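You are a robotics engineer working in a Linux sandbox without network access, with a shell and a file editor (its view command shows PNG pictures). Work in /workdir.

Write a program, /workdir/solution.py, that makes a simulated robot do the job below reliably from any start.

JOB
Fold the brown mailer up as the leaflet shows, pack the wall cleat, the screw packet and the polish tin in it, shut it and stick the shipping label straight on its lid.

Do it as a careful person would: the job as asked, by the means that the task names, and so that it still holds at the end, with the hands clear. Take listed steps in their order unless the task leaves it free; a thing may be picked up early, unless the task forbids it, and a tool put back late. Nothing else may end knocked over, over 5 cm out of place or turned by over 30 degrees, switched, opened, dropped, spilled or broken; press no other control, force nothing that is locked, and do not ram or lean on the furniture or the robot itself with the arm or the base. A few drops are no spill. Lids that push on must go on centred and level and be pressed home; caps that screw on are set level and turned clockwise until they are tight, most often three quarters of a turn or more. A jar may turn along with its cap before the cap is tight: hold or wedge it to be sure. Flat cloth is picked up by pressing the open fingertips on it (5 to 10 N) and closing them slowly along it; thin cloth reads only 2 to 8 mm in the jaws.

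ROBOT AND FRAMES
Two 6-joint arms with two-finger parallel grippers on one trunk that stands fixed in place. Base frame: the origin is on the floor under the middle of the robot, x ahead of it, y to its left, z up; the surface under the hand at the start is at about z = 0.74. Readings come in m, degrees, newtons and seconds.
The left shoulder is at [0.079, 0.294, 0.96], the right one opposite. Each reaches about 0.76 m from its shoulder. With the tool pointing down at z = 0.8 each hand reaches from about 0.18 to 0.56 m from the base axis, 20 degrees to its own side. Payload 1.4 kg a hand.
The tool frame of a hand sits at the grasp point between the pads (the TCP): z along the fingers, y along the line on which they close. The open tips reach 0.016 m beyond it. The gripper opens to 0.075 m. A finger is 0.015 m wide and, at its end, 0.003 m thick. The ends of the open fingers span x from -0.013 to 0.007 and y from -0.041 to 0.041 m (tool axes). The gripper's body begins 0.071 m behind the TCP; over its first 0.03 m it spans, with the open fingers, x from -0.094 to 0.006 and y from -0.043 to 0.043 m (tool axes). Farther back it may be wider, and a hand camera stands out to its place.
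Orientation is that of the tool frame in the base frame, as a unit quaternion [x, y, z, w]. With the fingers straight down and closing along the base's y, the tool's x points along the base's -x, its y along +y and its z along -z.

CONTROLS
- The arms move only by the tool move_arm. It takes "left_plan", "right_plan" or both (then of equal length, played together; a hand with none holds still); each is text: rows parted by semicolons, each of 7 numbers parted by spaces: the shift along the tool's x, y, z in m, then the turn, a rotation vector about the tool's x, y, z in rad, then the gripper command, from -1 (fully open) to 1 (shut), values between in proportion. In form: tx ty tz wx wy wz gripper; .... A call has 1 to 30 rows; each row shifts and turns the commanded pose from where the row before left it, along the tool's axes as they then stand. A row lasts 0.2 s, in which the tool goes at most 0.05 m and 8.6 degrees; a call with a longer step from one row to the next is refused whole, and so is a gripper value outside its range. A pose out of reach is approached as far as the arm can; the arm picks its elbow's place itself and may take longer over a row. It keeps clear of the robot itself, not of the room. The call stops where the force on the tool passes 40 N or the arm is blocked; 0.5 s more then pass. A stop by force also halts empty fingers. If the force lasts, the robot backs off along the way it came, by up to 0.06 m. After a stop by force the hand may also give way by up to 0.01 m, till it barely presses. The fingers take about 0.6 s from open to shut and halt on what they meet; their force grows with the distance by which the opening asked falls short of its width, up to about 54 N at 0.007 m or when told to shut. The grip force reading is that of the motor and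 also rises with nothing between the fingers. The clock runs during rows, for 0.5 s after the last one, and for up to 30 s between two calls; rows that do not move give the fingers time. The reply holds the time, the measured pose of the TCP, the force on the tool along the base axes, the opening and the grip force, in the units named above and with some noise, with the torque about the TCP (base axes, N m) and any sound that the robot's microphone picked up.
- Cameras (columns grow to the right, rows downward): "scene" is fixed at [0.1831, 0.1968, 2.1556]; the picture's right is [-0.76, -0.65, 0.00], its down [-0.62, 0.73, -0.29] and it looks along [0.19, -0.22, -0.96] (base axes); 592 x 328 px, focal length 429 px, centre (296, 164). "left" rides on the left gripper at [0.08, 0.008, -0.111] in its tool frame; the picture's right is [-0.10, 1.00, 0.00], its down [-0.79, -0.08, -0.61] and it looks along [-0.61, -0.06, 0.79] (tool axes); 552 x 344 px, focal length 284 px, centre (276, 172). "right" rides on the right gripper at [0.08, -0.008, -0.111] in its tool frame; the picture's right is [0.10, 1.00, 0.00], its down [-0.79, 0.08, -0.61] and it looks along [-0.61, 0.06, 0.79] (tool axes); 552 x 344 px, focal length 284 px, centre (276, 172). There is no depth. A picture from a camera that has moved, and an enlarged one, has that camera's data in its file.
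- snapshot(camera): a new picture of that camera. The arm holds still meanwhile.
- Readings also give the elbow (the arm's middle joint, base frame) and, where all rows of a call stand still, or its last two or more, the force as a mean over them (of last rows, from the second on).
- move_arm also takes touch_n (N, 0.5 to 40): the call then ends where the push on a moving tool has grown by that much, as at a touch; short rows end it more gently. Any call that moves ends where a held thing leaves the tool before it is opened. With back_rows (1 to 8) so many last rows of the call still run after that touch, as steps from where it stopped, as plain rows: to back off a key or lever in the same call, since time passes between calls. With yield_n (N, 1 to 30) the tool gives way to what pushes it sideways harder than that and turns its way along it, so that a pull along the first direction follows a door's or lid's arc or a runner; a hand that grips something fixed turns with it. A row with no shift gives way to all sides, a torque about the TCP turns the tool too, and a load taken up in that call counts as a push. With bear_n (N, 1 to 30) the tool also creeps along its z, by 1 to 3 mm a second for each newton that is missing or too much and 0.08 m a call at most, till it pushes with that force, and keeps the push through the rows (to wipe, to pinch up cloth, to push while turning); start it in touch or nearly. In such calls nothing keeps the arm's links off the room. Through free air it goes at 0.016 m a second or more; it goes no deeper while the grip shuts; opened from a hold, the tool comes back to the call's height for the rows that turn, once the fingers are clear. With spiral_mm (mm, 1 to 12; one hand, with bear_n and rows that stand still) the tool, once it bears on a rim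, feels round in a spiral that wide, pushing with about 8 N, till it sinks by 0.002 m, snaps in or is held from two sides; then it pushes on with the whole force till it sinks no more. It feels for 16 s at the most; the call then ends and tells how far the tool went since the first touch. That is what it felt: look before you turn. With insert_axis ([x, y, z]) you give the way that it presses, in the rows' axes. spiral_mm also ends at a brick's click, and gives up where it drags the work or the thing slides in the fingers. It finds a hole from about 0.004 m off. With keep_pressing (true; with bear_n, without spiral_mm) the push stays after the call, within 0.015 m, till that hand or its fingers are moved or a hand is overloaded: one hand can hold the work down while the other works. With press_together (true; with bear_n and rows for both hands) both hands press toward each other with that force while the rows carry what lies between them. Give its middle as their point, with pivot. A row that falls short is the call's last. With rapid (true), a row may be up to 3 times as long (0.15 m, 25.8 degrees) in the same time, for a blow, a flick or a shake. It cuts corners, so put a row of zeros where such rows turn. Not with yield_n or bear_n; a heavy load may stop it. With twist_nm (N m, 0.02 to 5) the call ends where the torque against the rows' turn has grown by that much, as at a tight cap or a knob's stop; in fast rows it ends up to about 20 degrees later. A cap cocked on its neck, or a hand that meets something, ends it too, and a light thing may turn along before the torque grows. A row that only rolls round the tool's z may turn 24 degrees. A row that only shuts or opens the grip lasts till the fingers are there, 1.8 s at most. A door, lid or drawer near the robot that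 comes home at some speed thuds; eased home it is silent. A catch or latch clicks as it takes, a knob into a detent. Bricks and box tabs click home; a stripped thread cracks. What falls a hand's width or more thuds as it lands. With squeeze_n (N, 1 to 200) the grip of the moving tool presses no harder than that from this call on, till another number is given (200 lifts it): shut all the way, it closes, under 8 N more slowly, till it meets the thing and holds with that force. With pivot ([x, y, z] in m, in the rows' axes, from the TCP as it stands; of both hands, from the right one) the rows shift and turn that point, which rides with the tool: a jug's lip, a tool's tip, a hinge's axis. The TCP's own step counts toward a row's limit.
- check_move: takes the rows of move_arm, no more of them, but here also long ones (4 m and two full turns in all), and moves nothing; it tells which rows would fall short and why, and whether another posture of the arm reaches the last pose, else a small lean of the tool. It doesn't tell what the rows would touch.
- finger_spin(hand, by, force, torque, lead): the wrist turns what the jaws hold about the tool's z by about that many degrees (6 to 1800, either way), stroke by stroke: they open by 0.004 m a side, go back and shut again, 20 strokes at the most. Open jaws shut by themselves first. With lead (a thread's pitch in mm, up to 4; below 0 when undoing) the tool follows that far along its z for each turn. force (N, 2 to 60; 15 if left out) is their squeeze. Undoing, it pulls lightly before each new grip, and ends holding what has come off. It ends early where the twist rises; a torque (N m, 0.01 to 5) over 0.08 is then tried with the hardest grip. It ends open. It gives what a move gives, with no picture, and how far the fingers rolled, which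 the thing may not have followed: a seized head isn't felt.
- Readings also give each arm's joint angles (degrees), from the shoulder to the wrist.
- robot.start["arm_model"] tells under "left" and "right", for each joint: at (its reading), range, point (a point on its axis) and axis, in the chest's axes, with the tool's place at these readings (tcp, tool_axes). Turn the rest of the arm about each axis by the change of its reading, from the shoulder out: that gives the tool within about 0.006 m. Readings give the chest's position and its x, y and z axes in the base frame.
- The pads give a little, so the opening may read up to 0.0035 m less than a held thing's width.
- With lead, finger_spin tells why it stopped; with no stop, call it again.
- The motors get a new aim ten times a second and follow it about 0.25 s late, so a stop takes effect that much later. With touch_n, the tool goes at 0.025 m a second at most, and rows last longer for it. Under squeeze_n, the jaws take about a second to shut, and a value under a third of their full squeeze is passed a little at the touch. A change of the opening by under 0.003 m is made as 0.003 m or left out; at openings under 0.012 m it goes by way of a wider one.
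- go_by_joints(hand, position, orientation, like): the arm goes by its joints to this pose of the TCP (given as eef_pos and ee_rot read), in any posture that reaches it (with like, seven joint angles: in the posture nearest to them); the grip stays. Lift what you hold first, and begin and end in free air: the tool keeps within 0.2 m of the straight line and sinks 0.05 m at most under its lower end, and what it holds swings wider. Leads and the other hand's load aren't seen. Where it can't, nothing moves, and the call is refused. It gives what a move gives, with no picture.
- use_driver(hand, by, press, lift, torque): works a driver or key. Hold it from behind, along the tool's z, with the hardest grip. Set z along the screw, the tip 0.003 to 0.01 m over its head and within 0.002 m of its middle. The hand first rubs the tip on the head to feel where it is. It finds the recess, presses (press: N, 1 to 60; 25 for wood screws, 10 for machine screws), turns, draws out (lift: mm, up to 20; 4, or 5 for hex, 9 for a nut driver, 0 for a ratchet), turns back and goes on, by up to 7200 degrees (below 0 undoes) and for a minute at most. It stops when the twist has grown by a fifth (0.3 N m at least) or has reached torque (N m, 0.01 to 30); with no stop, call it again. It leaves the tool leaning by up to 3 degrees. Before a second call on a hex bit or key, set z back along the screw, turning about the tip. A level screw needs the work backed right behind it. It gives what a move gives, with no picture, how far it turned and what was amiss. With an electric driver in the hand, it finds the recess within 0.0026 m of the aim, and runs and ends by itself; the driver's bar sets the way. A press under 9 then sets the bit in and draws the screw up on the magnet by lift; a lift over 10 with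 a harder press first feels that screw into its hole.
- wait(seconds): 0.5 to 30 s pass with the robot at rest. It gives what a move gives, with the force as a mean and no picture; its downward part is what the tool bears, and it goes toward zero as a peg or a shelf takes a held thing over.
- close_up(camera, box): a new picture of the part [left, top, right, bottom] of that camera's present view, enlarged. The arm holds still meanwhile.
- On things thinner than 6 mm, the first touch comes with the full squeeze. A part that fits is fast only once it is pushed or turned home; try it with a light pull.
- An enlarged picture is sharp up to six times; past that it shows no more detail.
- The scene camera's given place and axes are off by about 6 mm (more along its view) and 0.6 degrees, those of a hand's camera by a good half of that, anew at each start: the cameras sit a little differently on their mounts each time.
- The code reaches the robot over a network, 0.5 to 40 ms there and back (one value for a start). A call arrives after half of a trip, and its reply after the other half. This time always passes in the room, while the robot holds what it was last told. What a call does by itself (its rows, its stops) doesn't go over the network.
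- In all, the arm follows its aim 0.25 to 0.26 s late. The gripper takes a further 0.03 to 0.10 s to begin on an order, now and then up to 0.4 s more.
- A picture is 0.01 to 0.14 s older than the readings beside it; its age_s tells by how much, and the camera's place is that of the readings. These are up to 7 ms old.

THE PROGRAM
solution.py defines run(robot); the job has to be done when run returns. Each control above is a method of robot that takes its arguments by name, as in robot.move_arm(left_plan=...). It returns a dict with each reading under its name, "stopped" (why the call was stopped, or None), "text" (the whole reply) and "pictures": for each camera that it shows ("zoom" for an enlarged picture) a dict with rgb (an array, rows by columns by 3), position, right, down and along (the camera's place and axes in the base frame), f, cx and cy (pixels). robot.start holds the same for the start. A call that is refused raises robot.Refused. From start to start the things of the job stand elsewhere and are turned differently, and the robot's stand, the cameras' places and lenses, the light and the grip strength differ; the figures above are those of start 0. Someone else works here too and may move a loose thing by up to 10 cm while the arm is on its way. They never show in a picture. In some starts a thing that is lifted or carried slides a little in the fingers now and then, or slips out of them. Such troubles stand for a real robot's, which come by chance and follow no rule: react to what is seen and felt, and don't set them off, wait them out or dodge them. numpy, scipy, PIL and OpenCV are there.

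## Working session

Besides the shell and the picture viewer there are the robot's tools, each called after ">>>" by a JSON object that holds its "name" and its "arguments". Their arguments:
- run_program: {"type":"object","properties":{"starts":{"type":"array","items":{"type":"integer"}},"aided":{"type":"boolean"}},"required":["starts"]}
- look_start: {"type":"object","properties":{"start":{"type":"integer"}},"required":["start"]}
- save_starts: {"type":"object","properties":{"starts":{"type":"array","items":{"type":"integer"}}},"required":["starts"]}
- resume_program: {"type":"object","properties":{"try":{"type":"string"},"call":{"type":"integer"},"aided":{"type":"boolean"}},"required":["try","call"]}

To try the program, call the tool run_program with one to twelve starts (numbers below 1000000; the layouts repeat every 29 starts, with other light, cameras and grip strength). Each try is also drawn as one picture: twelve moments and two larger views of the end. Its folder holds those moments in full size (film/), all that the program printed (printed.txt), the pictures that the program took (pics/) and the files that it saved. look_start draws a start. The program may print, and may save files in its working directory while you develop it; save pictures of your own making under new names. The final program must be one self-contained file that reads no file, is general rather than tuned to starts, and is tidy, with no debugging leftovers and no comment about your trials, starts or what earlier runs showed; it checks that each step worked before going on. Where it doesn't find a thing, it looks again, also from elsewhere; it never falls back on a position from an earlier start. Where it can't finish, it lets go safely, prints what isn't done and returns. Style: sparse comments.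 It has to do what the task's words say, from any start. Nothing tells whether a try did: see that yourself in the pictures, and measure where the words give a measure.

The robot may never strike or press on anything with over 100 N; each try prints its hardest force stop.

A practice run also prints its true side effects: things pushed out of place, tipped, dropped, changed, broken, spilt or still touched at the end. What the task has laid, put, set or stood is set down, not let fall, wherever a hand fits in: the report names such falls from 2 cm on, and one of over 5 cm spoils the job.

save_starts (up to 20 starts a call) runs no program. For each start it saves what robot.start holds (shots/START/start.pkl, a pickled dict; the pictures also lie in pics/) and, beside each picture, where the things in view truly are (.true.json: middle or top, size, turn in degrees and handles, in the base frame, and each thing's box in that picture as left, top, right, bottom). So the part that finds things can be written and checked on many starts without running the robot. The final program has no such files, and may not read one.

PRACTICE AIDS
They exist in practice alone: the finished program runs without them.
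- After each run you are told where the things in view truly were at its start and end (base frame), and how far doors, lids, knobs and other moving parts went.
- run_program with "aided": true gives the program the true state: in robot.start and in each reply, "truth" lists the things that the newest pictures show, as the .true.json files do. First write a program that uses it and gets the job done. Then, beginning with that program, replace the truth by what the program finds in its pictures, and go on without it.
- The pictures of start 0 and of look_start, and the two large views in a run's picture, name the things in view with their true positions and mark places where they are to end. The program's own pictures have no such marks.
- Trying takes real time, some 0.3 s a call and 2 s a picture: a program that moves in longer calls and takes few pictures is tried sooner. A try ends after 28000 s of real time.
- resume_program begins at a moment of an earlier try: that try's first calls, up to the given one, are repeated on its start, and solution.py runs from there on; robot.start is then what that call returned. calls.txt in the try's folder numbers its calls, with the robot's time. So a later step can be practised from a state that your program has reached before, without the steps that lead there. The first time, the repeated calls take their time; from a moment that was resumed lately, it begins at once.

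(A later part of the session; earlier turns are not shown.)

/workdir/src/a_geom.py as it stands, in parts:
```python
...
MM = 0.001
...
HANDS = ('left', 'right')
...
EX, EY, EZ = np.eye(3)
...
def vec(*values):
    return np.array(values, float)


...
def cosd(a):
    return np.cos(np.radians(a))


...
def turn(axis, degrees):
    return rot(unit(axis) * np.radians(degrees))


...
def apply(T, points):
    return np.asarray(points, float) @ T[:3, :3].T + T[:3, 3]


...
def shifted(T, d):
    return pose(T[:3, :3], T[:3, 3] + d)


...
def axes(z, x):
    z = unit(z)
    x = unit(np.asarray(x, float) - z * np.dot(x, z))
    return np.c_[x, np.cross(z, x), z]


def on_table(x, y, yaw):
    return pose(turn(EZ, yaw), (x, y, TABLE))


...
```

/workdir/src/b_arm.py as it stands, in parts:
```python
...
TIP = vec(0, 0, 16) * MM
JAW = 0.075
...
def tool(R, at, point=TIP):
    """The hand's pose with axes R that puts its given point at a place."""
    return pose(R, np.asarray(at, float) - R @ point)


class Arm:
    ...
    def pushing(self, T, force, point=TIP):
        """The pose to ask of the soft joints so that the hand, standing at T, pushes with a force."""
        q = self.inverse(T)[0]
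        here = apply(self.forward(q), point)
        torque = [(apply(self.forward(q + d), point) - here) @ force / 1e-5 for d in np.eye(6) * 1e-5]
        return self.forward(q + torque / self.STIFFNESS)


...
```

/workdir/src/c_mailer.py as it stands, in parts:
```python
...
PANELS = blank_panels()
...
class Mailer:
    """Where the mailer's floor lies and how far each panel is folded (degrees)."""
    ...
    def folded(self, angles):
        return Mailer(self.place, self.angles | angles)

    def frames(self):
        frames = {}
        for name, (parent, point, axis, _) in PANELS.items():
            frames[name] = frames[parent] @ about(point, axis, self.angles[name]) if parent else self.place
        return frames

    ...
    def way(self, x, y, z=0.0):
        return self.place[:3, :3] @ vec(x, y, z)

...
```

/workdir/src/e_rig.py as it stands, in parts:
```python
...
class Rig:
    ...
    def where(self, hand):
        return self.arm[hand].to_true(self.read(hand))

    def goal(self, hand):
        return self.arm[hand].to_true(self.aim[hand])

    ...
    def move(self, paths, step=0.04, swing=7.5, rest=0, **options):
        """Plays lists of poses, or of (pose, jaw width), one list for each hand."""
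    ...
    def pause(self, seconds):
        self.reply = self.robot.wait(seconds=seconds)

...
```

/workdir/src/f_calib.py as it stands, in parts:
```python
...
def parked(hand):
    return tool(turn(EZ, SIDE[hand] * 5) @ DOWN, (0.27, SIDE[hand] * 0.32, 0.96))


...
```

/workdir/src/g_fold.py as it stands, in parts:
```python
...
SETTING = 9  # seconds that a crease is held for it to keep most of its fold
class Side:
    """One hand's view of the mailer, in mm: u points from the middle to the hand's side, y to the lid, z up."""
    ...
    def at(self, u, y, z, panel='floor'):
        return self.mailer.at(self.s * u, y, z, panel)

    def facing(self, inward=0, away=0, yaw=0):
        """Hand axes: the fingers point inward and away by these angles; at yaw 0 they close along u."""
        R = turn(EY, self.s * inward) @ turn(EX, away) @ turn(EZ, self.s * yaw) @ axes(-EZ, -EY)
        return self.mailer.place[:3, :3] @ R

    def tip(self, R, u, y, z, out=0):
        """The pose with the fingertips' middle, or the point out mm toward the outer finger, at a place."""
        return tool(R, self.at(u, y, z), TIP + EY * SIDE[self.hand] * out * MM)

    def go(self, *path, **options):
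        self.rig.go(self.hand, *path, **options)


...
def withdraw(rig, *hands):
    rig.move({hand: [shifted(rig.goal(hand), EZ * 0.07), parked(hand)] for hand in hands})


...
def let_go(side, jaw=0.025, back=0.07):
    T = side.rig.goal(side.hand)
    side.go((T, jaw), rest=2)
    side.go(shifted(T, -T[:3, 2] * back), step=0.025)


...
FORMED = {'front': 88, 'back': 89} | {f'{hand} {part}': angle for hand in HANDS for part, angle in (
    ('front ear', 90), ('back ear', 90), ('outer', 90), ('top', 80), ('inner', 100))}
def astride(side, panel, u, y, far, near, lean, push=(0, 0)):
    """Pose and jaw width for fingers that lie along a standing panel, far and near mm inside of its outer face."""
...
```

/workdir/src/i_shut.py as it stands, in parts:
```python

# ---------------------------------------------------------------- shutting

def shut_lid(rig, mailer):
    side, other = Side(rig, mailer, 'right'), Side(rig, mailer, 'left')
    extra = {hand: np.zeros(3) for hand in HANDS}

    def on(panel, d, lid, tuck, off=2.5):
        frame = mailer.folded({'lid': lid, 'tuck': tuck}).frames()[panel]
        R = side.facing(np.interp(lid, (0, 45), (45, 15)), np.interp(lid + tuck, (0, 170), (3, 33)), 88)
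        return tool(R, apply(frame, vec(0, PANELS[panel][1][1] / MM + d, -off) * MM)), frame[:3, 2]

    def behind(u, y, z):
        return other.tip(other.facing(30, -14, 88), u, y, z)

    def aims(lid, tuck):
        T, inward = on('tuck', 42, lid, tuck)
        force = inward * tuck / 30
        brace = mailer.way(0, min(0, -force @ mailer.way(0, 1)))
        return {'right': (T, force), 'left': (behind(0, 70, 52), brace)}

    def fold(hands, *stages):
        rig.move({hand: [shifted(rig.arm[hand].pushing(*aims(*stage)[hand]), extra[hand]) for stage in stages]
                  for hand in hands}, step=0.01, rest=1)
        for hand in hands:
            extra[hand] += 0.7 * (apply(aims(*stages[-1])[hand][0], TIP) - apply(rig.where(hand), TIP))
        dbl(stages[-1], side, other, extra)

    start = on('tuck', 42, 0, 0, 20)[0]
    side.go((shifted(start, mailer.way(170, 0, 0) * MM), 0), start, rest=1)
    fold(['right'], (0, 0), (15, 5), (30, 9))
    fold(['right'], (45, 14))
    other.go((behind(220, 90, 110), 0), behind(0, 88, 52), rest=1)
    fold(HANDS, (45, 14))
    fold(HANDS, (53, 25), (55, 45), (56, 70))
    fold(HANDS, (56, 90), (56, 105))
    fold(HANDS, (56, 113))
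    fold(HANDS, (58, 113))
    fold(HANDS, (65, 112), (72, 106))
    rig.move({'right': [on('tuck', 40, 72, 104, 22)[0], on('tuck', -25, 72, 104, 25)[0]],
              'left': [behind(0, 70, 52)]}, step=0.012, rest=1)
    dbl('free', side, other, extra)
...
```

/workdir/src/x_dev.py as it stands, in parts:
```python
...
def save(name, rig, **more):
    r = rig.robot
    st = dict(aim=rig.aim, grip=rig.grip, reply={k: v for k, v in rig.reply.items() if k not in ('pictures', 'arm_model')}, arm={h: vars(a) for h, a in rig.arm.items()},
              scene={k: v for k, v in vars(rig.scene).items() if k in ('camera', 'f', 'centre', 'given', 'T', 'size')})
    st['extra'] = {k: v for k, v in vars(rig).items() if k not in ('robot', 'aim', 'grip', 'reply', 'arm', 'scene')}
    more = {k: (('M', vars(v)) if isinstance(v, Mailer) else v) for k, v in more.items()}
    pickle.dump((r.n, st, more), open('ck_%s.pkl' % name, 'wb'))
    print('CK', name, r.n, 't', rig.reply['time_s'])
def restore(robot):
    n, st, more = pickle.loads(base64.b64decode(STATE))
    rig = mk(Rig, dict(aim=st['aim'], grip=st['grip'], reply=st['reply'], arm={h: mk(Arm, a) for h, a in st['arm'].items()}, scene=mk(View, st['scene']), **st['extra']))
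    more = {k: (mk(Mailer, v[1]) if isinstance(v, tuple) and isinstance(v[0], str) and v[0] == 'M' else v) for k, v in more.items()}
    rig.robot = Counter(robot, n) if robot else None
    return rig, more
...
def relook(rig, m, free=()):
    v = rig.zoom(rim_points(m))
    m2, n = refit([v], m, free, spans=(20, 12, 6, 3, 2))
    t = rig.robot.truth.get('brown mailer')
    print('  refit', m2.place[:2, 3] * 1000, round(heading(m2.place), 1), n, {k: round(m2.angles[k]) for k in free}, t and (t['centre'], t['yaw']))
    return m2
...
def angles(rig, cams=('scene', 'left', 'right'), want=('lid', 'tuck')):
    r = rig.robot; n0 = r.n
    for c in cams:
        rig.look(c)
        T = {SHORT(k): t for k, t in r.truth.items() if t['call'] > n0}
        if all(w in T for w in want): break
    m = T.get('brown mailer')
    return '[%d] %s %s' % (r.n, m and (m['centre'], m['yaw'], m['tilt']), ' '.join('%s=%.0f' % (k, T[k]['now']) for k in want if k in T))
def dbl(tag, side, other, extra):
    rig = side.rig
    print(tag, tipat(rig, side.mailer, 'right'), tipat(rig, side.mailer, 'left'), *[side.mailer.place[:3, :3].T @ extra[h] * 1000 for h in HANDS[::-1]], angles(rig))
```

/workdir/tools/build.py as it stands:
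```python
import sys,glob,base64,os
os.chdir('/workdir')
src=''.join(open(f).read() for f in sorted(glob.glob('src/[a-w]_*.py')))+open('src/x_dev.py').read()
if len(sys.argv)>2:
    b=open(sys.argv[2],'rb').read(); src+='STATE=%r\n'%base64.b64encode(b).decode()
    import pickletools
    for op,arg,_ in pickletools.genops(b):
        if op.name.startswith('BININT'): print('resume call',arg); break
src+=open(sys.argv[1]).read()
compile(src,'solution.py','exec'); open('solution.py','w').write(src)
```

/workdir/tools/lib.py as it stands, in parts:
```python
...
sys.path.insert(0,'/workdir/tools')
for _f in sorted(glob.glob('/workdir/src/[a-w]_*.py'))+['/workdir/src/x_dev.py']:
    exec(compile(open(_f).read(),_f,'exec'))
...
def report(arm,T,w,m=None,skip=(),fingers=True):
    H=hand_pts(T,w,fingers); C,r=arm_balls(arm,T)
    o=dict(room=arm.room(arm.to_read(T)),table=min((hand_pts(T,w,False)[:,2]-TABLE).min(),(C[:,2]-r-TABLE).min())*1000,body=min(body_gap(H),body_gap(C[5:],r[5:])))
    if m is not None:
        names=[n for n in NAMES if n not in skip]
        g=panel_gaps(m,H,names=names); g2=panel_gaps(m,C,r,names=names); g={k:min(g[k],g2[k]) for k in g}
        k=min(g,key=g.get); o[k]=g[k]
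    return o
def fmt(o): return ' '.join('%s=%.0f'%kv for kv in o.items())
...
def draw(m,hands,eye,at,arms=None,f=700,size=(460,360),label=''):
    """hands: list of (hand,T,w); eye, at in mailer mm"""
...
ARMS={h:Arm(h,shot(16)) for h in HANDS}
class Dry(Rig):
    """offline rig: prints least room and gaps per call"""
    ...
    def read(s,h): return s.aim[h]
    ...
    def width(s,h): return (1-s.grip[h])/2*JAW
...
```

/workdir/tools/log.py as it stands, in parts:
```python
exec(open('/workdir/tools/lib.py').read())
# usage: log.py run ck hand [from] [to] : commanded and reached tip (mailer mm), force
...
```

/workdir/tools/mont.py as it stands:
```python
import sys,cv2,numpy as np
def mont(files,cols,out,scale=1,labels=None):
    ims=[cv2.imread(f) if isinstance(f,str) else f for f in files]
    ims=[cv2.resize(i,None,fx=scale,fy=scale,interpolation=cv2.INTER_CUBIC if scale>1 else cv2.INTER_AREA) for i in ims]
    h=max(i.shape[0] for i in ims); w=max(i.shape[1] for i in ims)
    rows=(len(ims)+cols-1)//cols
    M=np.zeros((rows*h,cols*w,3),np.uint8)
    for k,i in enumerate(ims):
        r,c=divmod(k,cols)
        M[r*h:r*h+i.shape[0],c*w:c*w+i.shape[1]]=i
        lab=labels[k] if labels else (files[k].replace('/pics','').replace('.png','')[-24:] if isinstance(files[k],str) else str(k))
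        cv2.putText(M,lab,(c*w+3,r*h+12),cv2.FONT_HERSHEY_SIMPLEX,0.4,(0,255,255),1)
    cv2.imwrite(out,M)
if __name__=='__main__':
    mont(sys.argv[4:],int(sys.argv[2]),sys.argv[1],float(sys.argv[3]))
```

```bash
cd /workdir; python3 - <<'E'
exec(open('/workdir/tools/lib.py').read())
arm=ARMS['right']
for X,y0,yaw in ((0.36,0,-90),(0.38,0,-90),(0.38,-0.04,-90),(0.38,0,-105),(0.38,0,-80)):
    m=Mailer(on_table(X,y0,yaw),FORMED|{'left wing':93,'right wing':93}); L=Side(Dry(m),m,'right')
    for lean,flip in ((35,1),(50,1),(62,1),(50,-1),(62,-1)):
        o=[]
        for t in (0,30,60,70,80,90):
            frame=m.folded({'tuck':t}).frames()['tuck']
            R=frame[:3,:3]@turn(EZ,-L.s*lean)@axes(-EY,flip*L.s*EX)
            T=tool(R,apply(frame,vec(L.s*45,285,1.5)*MM))
            r=report(arm,T,0.003); o.append('%3.0f/%3.0f'%(r['room'],r['body']))
        print(X,y0,yaw,lean,flip,' '.join(o))
E
```

```text
0.36 0 -90 35 1  25/224  59/166  31/115  23/ 95  18/ 64  -7/ 40
0.36 0 -90 50 1  40/223  53/167  26/117  20/ 89  12/ 65  -9/ 42
0.36 0 -90 62 1  30/218  40/159  25/105  20/ 92  10/ 70  -8/ 42
0.36 0 -90 50 -1   8/216  10/159  17/108  20/ 96  13/ 69  -3/ 53
0.36 0 -90 62 -1   5/201   9/151  17/103  21/ 95  14/ 90   2/ 84
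0.38 0 -90 35 1  22/243  57/179  34/124  27/ 98  19/ 64  -4/ 42
0.38 0 -90 50 1  37/243  54/180  30/117  23/ 91  14/ 76  -6/ 42
0.38 0 -90 62 1  30/235  39/174  30/123  24/ 99  12/ 71  -5/ 42
0.38 0 -90 50 -1   9/232  11/174  18/123  21/ 97  16/ 75  -0/ 72
0.38 0 -90 62 -1   6/200  10/165  18/123  21/115  17/103   5/ 97
0.38 -0.04 -90 35 1  20/242  52/179  29/124  21/ 98  16/ 64  -9/ 42
0.38 -0.04 -90 50 1  31/241  49/180  26/117  19/ 90  13/ 76 -10/ 42
0.38 -0.04 -90 62 1  28/240  34/172  27/123  21/100  12/ 71  -8/ 42
0.38 -0.04 -90 50 -1  17/233  18/176  22/125  24/ 99  16/ 73  -2/ 70
0.38 -0.04 -90 62 -1  18/205  19/171  23/124  24/114  18/105   4/ 96
0.38 0 -105 35 1  36/213  61/165  35/120  29/ 98  22/ 64  -2/ 35
0.38 0 -105 50 1  49/208  48/162  26/117  21/ 89  13/ 60  -8/ 41
0.38 0 -105 62 1  39/195  40/157  22/103  18/ 79   7/ 66 -10/ 41
0.38 0 -105 50 -1 -12/177  -4/138   9/104  15/ 85   8/ 63  -8/ 41
0.38 0 -105 62 -1 -18/165  -6/126   9/ 95  15/ 78   7/ 59  -5/ 50
0.38 0 -80 35 1   9/247  47/182  36/127  28/ 98  19/ 77  -4/ 43
0.38 0 -80 50 1  20/252  44/185  35/129  28/111  17/ 77  -3/ 42
0.38 0 -80 62 1  27/257  31/190  35/129  31/111  18/ 77  -0/ 66
0.38 0 -80 50 -1  23/246  23/195  25/132  26/120  22/112   6/ 98
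0.38 0 -80 62 -1  24/249  25/186  26/144  27/134  26/131  11/132
```

```bash
cd /workdir; python3 - <<'E'
open('src/i_shut.py','w').write('''

# ---------------------------------------------------------------- shutting

def grip_front(side):
    R = side.facing(40, 0, 88)
    side.go((side.tip(R, 130, -75, 130), 0.04), side.tip(R, 85, -66, 95))
    side.go(side.tip(R, 50, -65.6, 45), step=0.02, rest=1)
    side.go((side.tip(R, 50, -65.6, 45), 0), rest=4)


def crease_tuck(rig, mailer):
    side, other = Side(rig, mailer, 'right'), Side(rig, mailer, 'left')
    grip_front(other)
    anchor = rig.goal('left')

    def pinch(lid, tuck, u=45, y=285, jaw=0):
        bent = Side(rig, mailer.folded({'lid': lid, 'tuck': tuck}), 'right')
        return astride(bent, 'tuck', u, y, 1.5 + jaw / 2, 1.5 - jaw / 2, 42)

    def bend(*stages):
        pushes = [mailer.way(0, tuck / 35 * (tuck > 50)) for _, tuck in stages]
        rig.move({'right': [rig.arm['right'].pushing(pinch(*stage)[0], push) for stage, push in zip(stages, pushes)],
                  'left': [rig.arm['left'].pushing(anchor, -push) for push in pushes]}, step=0.01, swing=5, rest=1)
        dbl(stages[-1], side, other)

    side.go(pinch(0, 0, 100, 345, 45))
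    side.go(pinch(0, 0, jaw=45), step=0.02, rest=1)
    side.go(pinch(0, 0), rest=4)
    bend((-3, 25), (-6, 55))
    bend((-8, 72), (-9, 87))
    rig.pause(SETTING)
    bend((-4, 68), (0, 50))
    side.go(pinch(0, 50, jaw=30), rest=2)
    side.go(pinch(0, 50, 95, 345, 30), step=0.02)
    let_go(other, 0.035, 0.07)
    rig.move({hand: [parked(hand)] for hand in HANDS})


def shut_lid(rig, mailer):
    side, other = Side(rig, mailer, 'right'), Side(rig, mailer, 'left')
    extra = {hand: np.zeros(3) for hand in HANDS}
    rest = mailer.angles['lid'], mailer.angles['tuck']

    def on(panel, d, lid, tuck, off=2.5):
        frame = mailer.folded({'lid': lid, 'tuck': tuck}).frames()[panel]
        R = side.facing(np.interp(lid, (0, 45), (35, 15)), np.interp(lid + tuck, (50, 170), (5, 33)), 88)
        return tool(R, apply(frame, vec(0, PANELS[panel][1][1] / MM + d, -off) * MM)), frame[:3, 2]

    def behind(u, y, z):
        return other.tip(other.facing(35, -12, 88), u, y, z)

    def aims(lid, tuck):
        T, inward = on('tuck', 42, lid, tuck)
        force = inward * (tuck - rest[1]) / 17
        brace = mailer.way(0, min(0, -force @ mailer.way(0, 1)))
        return {'right': (T, force), 'left': (behind(0, 70, 52), brace)}

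    def fold(hands, *stages):
        rig.move({hand: [shifted(rig.arm[hand].pushing(*aims(*stage)[hand]), extra[hand]) for stage in stages]
                  for hand in hands}, step=0.01, rest=1)
        for hand in hands:
            extra[hand] += 0.7 * (apply(aims(*stages[-1])[hand][0], TIP) - apply(rig.where(hand), TIP))
        dbl(stages[-1], side, other, extra)

    start = on('tuck', 42, *rest, 30)[0]
    side.go((shifted(start, mailer.way(150, -30, 20) * MM), 0), start, rest=1)
    fold(['right'], rest, (10, rest[1] + 8), (22, rest[1] + 15))
    fold(['right'], (40, 75))
    other.go((behind(220, 90, 90), 0), behind(0, 88, 52), rest=1)
    fold(HANDS, (40, 75))
    fold(HANDS, (48, 90), (54, 105))
    fold(HANDS, (56, 113))
    fold(HANDS, (58, 113))
    fold(HANDS, (65, 112), (72, 106))
    rig.move({'right': [on('tuck', 40, 72, 104, 22)[0], on('tuck', -25, 72, 104, 25)[0]],
              'left': [behind(0, 70, 52)]}, step=0.012, rest=1)
    dbl('free', side, other, extra)
    side.go(on('lid', 108, 72, 0, 25)[0], *[on('lid', 108, a, 0, 0)[0] for a in (72, 82, 93)], step=0.008, rest=2)
    dbl('down', side, other, extra)
    rig.pause(SETTING)
    other.go(behind(0, 90, 60), behind(150, 90, 130), parked('left'))
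    withdraw(rig, 'right')
''')
s=open('src/x_dev.py').read()
s=s.replace("def dbl(tag, side, other, extra):","def dbl(tag, side, other, extra=None):").replace("for h in HANDS[::-1]], angles","for h in HANDS[::-1] if extra], angles")
open('src/x_dev.py','w').write(s)
open('tools/lib.py','a').write("def dbl(*a,**k): pass\nDry.pause=lambda s,t:None\nDry.where=lambda s,h:s.goal(h)\n")
E
python3 - <<'E'
exec(open('/workdir/tools/lib.py').read())
m=Mailer(on_table(0.36,0,-90),FORMED|{'left wing':93,'right wing':93})
r=Dry(m,skip=('tuck',)); crease_tuck(r,m); print(fmt(r.worst))
m=m.folded({'tuck':50,'lid':-3})
r=Dry(None); shut_lid(r,m); print(fmt(r.worst))
E
cat > src/x1.py <<'E'
def run(robot):
    rig,st=restore(robot); m=st['m']
    crease_tuck(rig,m)
    m=relook(rig,m.folded({'tuck':50}),['lid','tuck'])
    print(angles(rig))
    save('tuck',rig,m=m)
    shut_lid(rig,m)
    print(angles(rig))
    m=relook(rig,m.folded({'lid':88,'tuck':90}),['lid'])
    rig.pause(20)
    print(angles(rig))
    save('shut',rig,m=m)
E
python3 tools/build.py src/x1.py runs/055_start16/ck_wings.pkl
```

```text
  2 l:left top=10
  3 l:front=3
  7 l:front=2
  8 l:front=4 r:right wing=13
  9 r:right wing=18 l:front=2
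  12 l:left top=10
  13 l:left top=18
l:room=13 l:table=67 l:body=60 l:lid=192 arms=63 l:left wing=27 l:left top=10 l:front=2 r:room=12 r:table=172 r:body=73 r:lid=36 r:right wing=13
  10 r:body=19
  11 arms=7
r:room=13 r:table=96 r:body=19 arms=7 l:room=13 l:table=79 l:body=119
resume call 314
```

```bash
cd /workdir; python3 - <<'E'
s=open('src/i_shut.py').read()
s=s[:s.index("    rig.move({'right': [on('tuck', 40, 72")]+'''    rig.move({'right': [on('tuck', 36, 72, 104, 18)[0]], 'left': [behind(0, 72, 52)]}, step=0.008, rest=1)
    dbl('free', side, other, extra)
    other.go(behind(0, 88, 55), behind(220, 90, 90), parked('left'))
    side.go(on('tuck', -25, 72, 104, 20)[0], on('lid', 108, 72, 0, 25)[0], step=0.02)
    side.go(*[on('lid', 108, a, 0, 0)[0] for a in (72, 82, 93)], step=0.008, rest=2)
    dbl('down', side, other, extra)
    rig.pause(SETTING)
    withdraw(rig, 'right')
'''
open('src/i_shut.py','w').write(s)
E
python3 - <<'E'
exec(open('/workdir/tools/lib.py').read())
m=Mailer(on_table(0.36,0,-90),FORMED|{'left wing':93,'right wing':93,'tuck':50,'lid':-3})
r=Dry(None); shut_lid(r,m); print(fmt(r.worst))
E
python3 tools/build.py src/x1.py runs/055_start16/ck_wings.pkl
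```

```text
r:room=13 r:table=96 r:body=23 arms=40 l:room=13 l:table=79 l:body=119
resume call 314
```

>>> {"name": "resume_program", "arguments": {"try": "055_start16", "call": 314, "aided": true}}

```text
start 16: the program ran to its end; ended at 623 s after 54 calls; force stops 0; side effects: none; picture: runs/056_start16/film.png
truly, at the start (base frame, m): brown mailer middle [0.359, -0.008, 0.741], turned -86.0 degrees; wall cleat middle [0.361, 0.336, 0.748], turned 73.0 degrees; brown mailer inside top [0.363, -0.008, 0.743], turned -86.0 degrees; screw packet middle [0.631, 0.23, 0.748], turned -30.0 degrees; polish tin middle [0.496, 0.379, 0.748], turned -11.0 degrees; shipping label middle [0.49, -0.328, 0.815], turned -81.0 degrees; brown mailer left inner wall middle [0.345, 0.204, 0.741], turned to 0.0 degrees (shut 90.0, open 0.0); brown mailer left wall top middle [0.347, 0.167, 0.741], turned to 0.0 degrees (shut 90.0, open 0.0); brown mailer left outer wall middle [0.35, 0.129, 0.741], turned to 0.0 degrees (shut 90.0, open 0.0); brown mailer left front ear middle [0.252, 0.114, 0.741], turned to -0.0 degrees (shut 90.0, open 0.0); brown mailer left back ear middle [0.449, 0.128, 0.741], turned to 0.0 degrees (shut 90.0, open 0.0); brown mailer right inner wall middle [0.373, -0.221, 0.741], turned to 0.0 degrees (shut 90.0, open 0.0); label feeder middle [0.522, -0.323, 0.777], turned -81.0 degrees; brown mailer left lid wing middle [0.55, 0.123, 0.741], turned to 0.0 degrees (shut 90.0, open 0.0); brown mailer front wall middle [0.26, -0.015, 0.741], turned to 0.0 degrees (shut 90.0, open 0.0); brown mailer right wall top middle [0.371, -0.184, 0.741], turned to 0.0 degrees (shut 90.0, open 0.0)
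truly, at the end (base frame, m): brown mailer middle [0.385, -0.003, 0.741], turned -94.0 degrees; wall cleat middle [0.423, -0.006, 0.751], turned -6.0 degrees; brown mailer inside top [0.389, -0.003, 0.743], turned -94.0 degrees; screw packet middle [0.374, 0.043, 0.751], turned 176.0 degrees; polish tin middle [0.364, -0.036, 0.751], turned -24.0 degrees; shipping label middle [0.49, -0.328, 0.815], turned -81.0 degrees; brown mailer left lid wing middle [0.404, 0.087, 0.857], turned to 92.4 degrees (shut 90.0, open 0.0); brown mailer right lid wing middle [0.393, -0.094, 0.857], turned to 92.7 degrees (shut 90.0, open 0.0); brown mailer left wall top middle [0.391, 0.097, 0.811], turned to 78.5 degrees (shut 90.0, open 0.0); brown mailer right wall top middle [0.378, -0.103, 0.811], turned to 81.7 degrees (shut 90.0, open 0.0); brown mailer left outer wall middle [0.391, 0.101, 0.776], turned to 89.7 degrees (shut 90.0, open 0.0); brown mailer left inner wall middle [0.391, 0.093, 0.778], turned to 100.8 degrees (shut 90.0, open 0.0); brown mailer right outer wall middle [0.378, -0.106, 0.776], turned to 89.7 degrees (shut 90.0, open 0.0); brown mailer right inner wall middle [0.379, -0.099, 0.777], turned to 97.7 degrees (shut 90.0, open 0.0); label feeder middle [0.522, -0.323, 0.777], turned -81.0 degrees; brown mailer tuck flap middle [0.363, -0.001, 0.93], turned to 54.8 degrees (shut 90.0, open 0.0)
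truly, parts that move: brown mailer left inner wall turns from 90 (shut) to 0 (open) degrees: 0 at the start, 0 to 100.8 on the way, 100.8 at the end; brown mailer left wall top turns from 90 (shut) to 0 (open) degrees: 0 at the start, 0 to 78.9 on the way, 78.5 at the end; brown mailer left outer wall turns from 90 (shut) to 0 (open) degrees: 0 at the start, 0 to 89.7 on the way, 89.7 at the end; brown mailer left front ear turns from 90 (shut) to 0 (open) degrees: -0 at the start, -0 to 89.6 on the way, 89.6 at the end; brown mailer left back ear turns from 90 (shut) to 0 (open) degrees: 0 at the start, 0 to 0 on the way, 0 at the end; brown mailer right inner wall turns from 90 (shut) to 0 (open) degrees: 0 at the start, 0 to 97.7 on the way, 97.7 at the end; brown mailer left lid wing turns from 90 (shut) to 0 (open) degrees: 0 at the start, 0 to 172 on the way, 92.4 at the end; brown mailer front wall turns from 90 (shut) to 0 (open) degrees: 0 at the start, 0 to 91.1 on the way, 91.1 at the end
(-6, 55) [ 46.1  66.7 213.2] [-50.5 -66.9  46.8] [322] ([0.361, -0.008, 0.742], -89.0, 0) lid=-3 tuck=52
(-9, 87) [ 47.4  69.4 201.9] [-50.4 -66.8  46.7] [324] ([0.361, -0.008, 0.742], -89.0, 0) lid=-6 tuck=86
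(0, 50) [ 46.1  55.1 213.8] [-50.2 -66.5  47.2] [327] ([0.361, -0.008, 0.742], -89.0, 0) lid=-1 tuck=52
  refit [360.9  -1.7] -87.9 320 {'lid': 0, 'tuck': 52} ([0.361, -0.009, 0.741], -89.0)
[336] ([0.361, -0.009, 0.741], -89.0, 0) tuck=50
CK tuck 336 t 556.6
(22, np.float64(66.6520059858774)) [ -0.4 -18.4 195.4] [-324.   -79.1  219.5] [ 0.3 -1.7  0. ] [0. 0. 0.] [339] ([0.361, -0.009, 0.741], -89.0, 0) lid=22 tuck=63
(40, 75) [ -0.4 -53.9 157.5] [-324.   -79.   219.6] [ 0.6 -1.6 -0.8] [0. 0. 0.] [341] ([0.361, -0.009, 0.741], -89.0, 0) lid=41 tuck=66
(40, 75) [  0.1 -53.7 157.1] [-2.3 67.7 51.1] [ 0.5 -1.7 -1.4] [1.6 1.6 0.7] [344] ([0.361, -0.009, 0.741], -89.0, 0) lid=41 tuck=67
(54, 105) [  2.8 -59.  107.4] [ 1.3 69.2 53.5] [-1.5  1.3  0.3] [ 0.7  2.2 -0.4] [346] ([0.365, -0.01, 0.741], -88.0, 0) lid=58 tuck=91
(56, 113) [  1.5 -49.1 104.8] [ 0.9 69.1 53.2] [-2.6  0.2 -0.6] [ 0.   2.9 -1.2] [348] ([0.365, -0.01, 0.741], -88.0, 0) lid=46 tuck=110
(58, 113) [ -1.4 -46.1 101.5] [-1.4 64.2 51.9] [-1.6 -3.7 -2.1] [ 1.   6.9 -1.2] [350] ([0.359, -0.01, 0.741], -87.0, 0) lid=27 tuck=57
(72, 106) [ -1.7 -57.5  73.3] [-1.7 65.8 52.8] [-0.4 -5.7 -4.3] [ 2.2  9.9 -1.7] [352] ([0.359, -0.01, 0.741], -87.0, 0) lid=27 tuck=56
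free [ -1.7 -74.7  78. ] [-0.9 68.2 51.8] [-0.4 -5.7 -4.3] [ 2.2  9.9 -1.7] [354] ([0.358, -0.01, 0.741], -87.0, 0) lid=27 tuck=56
down [  4.  -43.5  71.1] [-324.5  -78.2  219.9] [-0.4 -5.7 -4.3] [ 2.2  9.9 -1.7] [358] ([0.384, -0.003, 0.741], -93.0, 0) lid=33 tuck=79
[363] ([0.385, -0.003, 0.741], -94.0, 0) tuck=55
  refit [383.5   4.3] -92.4 231 {'lid': 87} ([0.385, -0.003, 0.741], -94.0)
[368] ([0.385, -0.003, 0.741], -94.0, 0) tuck=55
CK shut 368 t 622.5
```

```bash
cd /workdir; python3 - <<'E'
s=open('src/i_shut.py').read()
s=s[:s.index("def shut_lid(")]+'''def shut_lid(rig, mailer):
    side, other = Side(rig, mailer, 'right'), Side(rig, mailer, 'left')
    extra = np.zeros(3)
    rest = mailer.angles['lid'], mailer.angles['tuck']

    def spot(lid, tuck, panel, y, off):
        return mailer.folded({'lid': lid, 'tuck': tuck}).at(0, y, -off, panel)

    def ridge(lid, tuck, off=0):
        """The near fingertip on the tuck; the far one comes down on the lid as the ridge sharpens."""
        R = side.facing(np.interp(lid, (0, 45), (35, 15)), max(lid + tuck / 2 - 90, 0), 88)
        jaw = min(84 * cosd(tuck / 2) + 2 + max(95 - tuck, 0), 75)
        return tool(R, spot(lid, tuck, 'tuck', 304.4, off), TIP + EY * jaw / 2 * MM), jaw * MM

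    def on_lid(lid, off=0):
        return tool(side.facing(12, 10, 88), spot(lid, 0, 'lid', 224, off), TIP - EY * JAW / 2), JAW

    def follow(*path, force=0):
        nonlocal extra
        side.go(*[(shifted(rig.arm['right'].pushing(T, -EZ * force), extra), jaw) for T, jaw in path], step=0.008, rest=2)
        extra = extra + 0.7 * (apply(path[-1][0], TIP) - apply(rig.where('right'), TIP))
        dbl(rig.width('right'), side, other, {'left': extra, 'right': extra})

    start = ridge(*rest, 30)
    side.go((shifted(start[0], mailer.way(150, -30, 20) * MM), JAW), start, rest=1)
    follow(ridge(*rest), ridge(10, rest[1] + 8), ridge(22, rest[1] + 15), ridge(40, 75))
    follow(ridge(46, 85), ridge(50, 95))
    follow(ridge(52, 104), ridge(54, 114))
    follow(ridge(62, 114), ridge(70, 112))
    follow(on_lid(72), force=2)
    follow(on_lid(82), on_lid(92), force=5)
    follow(on_lid(92), force=5)
    rig.pause(SETTING)
    withdraw(rig, 'right')
'''
open('src/i_shut.py','w').write(s)
E
python3 - <<'E'
exec(open('/workdir/tools/lib.py').read())
m=Mailer(on_table(0.36,0,-90),FORMED|{'left wing':93,'right wing':93,'tuck':50,'lid':-3})
r=Dry(None); shut_lid(r,m); print(fmt(r.worst))
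st=[(0,50),(40,75),(50,95),(54,114),(70,112),(72,105),(92,88)]
mont([draw(m.folded({'lid':a,'tuck':b}),sh[1:],(900,0,130),(0,0,130),f=900,size=(330,330)) for sh,(a,b) in zip(r.shots,st)],4,'v/a.png')
E
cat > src/x1.py <<'E'
def run(robot):
    rig,st=restore(robot); m=st['m']
    shut_lid(rig,m)
    print(angles(rig))
    m=relook(rig,m.folded({'lid':88,'tuck':90}),['lid'])
    rig.pause(20)
    print(angles(rig))
    save('shut',rig,m=m)
E
python3 tools/build.py src/x1.py runs/056_start16/ck_tuck.pkl
```

```text
  1 r:room=7
r:room=7 r:table=94 r:body=61 arms=163
resume call 336
```

View /workdir/v/a.png

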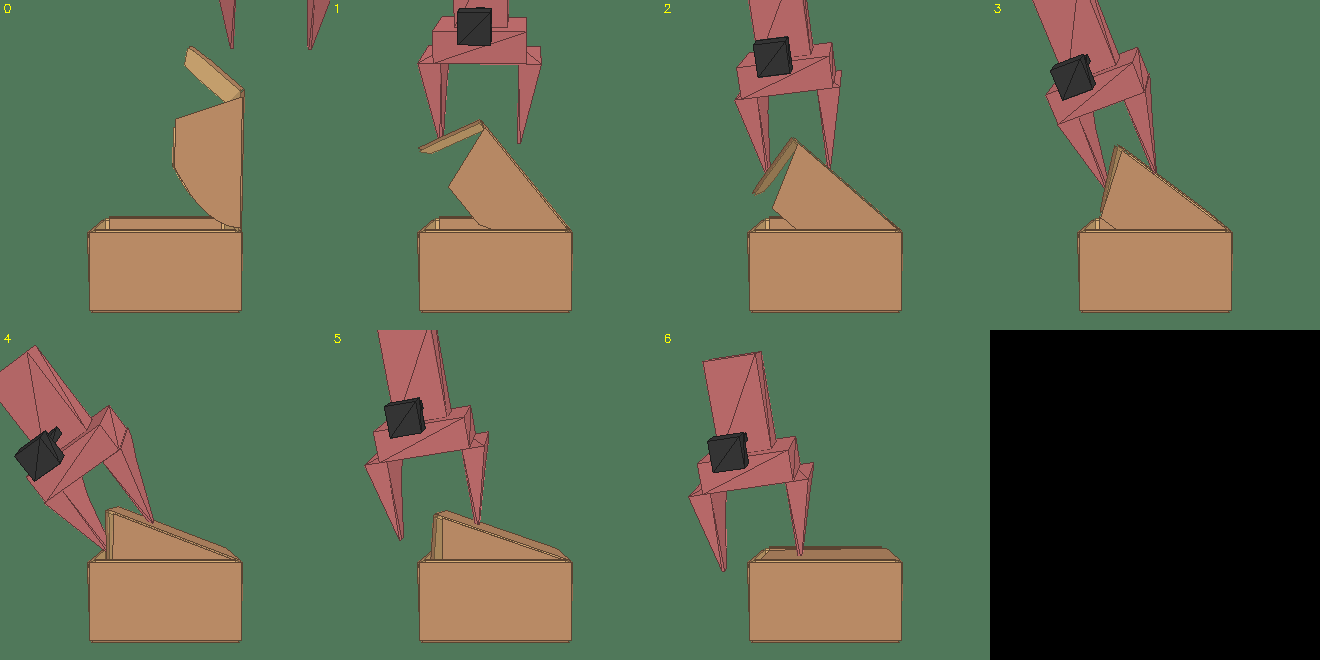

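```bash
cd /workdir && ls && wc -l src/*.py tools/*.py && cat src/x1.py && cat src/i_shut.py
```

```text
pics
runs
shots
solution.py
src
start0
tools
v
  108 src/a_geom.py
   97 src/b_arm.py
  125 src/c_mailer.py
  174 src/d_vision.py
   59 src/d_wares.py
  106 src/e_rig.py
   84 src/f_calib.py
  297 src/g_fold.py
  116 src/h_pack.py
   73 src/i_shut.py
    8 src/x1.py
   32 src/x_base.py
   79 src/x_dev.py
   10 tools/build.py
   21 tools/cal1.py
   32 tools/cal2.py
   52 tools/fit0.py
   30 tools/kin.py
  114 tools/lib.py
   10 tools/log.py
   15 tools/mont.py
   15 tools/rect.py
 1657 total
def run(robot):
    rig,st=restore(robot); m=st['m']
    shut_lid(rig,m)
    print(angles(rig))
    m=relook(rig,m.folded({'lid':88,'tuck':90}),['lid'])
    rig.pause(20)
    print(angles(rig))
    save('shut',rig,m=m)


# ---------------------------------------------------------------- shutting

def grip_front(side):
    R = side.facing(40, 0, 88)
    side.go((side.tip(R, 130, -75, 130), 0.04), side.tip(R, 85, -66, 95))
    side.go(side.tip(R, 50, -65.6, 45), step=0.02, rest=1)
    side.go((side.tip(R, 50, -65.6, 45), 0), rest=4)


def crease_tuck(rig, mailer):
    side, other = Side(rig, mailer, 'right'), Side(rig, mailer, 'left')
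    grip_front(other)
    anchor = rig.goal('left')

    def pinch(lid, tuck, u=45, y=285, jaw=0):
        bent = Side(rig, mailer.folded({'lid': lid, 'tuck': tuck}), 'right')
        return astride(bent, 'tuck', u, y, 1.5 + jaw / 2, 1.5 - jaw / 2, 42)

    def bend(*stages):
        pushes = [mailer.way(0, tuck / 35 * (tuck > 50)) for _, tuck in stages]
        rig.move({'right': [rig.arm['right'].pushing(pinch(*stage)[0], push) for stage, push in zip(stages, pushes)],
                  'left': [rig.arm['left'].pushing(anchor, -push) for push in pushes]}, step=0.01, swing=5, rest=1)
        dbl(stages[-1], side, other)

    side.go(pinch(0, 0, 100, 345, 45))
    side.go(pinch(0, 0, jaw=45), step=0.02, rest=1)
    side.go(pinch(0, 0), rest=4)
    bend((-3, 25), (-6, 55))
    bend((-8, 72), (-9, 87))
    rig.pause(SETTING)
    bend((-4, 68), (0, 50))
    side.go(pinch(0, 50, jaw=30), rest=2)
    side.go(pinch(0, 50, 95, 345, 30), step=0.02)
    let_go(other, 0.035, 0.07)
    rig.move({hand: [parked(hand)] for hand in HANDS})


def shut_lid(rig, mailer):
    side, other = Side(rig, mailer, 'right'), Side(rig, mailer, 'left')
    extra = np.zeros(3)
    rest = mailer.angles['lid'], mailer.angles['tuck']

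    def spot(lid, tuck, panel, y, off):
        return mailer.folded({'lid': lid, 'tuck': tuck}).at(0, y, -off, panel)

    def ridge(lid, tuck, off=0):
        """The near fingertip on the tuck; the far one comes down on the lid as the ridge sharpens."""
        R = side.facing(np.interp(lid, (0, 45), (35, 15)), max(lid + tuck / 2 - 90, 0), 88)
        jaw = min(84 * cosd(tuck / 2) + 2 + max(95 - tuck, 0), 75)
        return tool(R, spot(lid, tuck, 'tuck', 304.4, off), TIP + EY * jaw / 2 * MM), jaw * MM

    def on_lid(lid, off=0):
        return tool(side.facing(12, 10, 88), spot(lid, 0, 'lid', 224, off), TIP - EY * JAW / 2), JAW

    def follow(*path, force=0):
        nonlocal extra
        side.go(*[(shifted(rig.arm['right'].pushing(T, -EZ * force), extra), jaw) for T, jaw in path], step=0.008, rest=2)
        extra = extra + 0.7 * (apply(path[-1][0], TIP) - apply(rig.where('right'), TIP))
        dbl(rig.width('right'), side, other, {'left': extra, 'right': extra})

    start = ridge(*rest, 30)
    side.go((shifted(start[0], mailer.way(150, -30, 20) * MM), JAW), start, rest=1)
    follow(ridge(*rest), ridge(10, rest[1] + 8), ridge(22, rest[1] + 15), ridge(40, 75))
    follow(ridge(46, 85), ridge(50, 95))
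    follow(ridge(52, 104), ridge(54, 114))
    follow(ridge(62, 114), ridge(70, 112))
    follow(on_lid(72), force=2)
    follow(on_lid(82), on_lid(92), force=5)
    follow(on_lid(92), force=5)
    rig.pause(SETTING)
    withdraw(rig, 'right')
```

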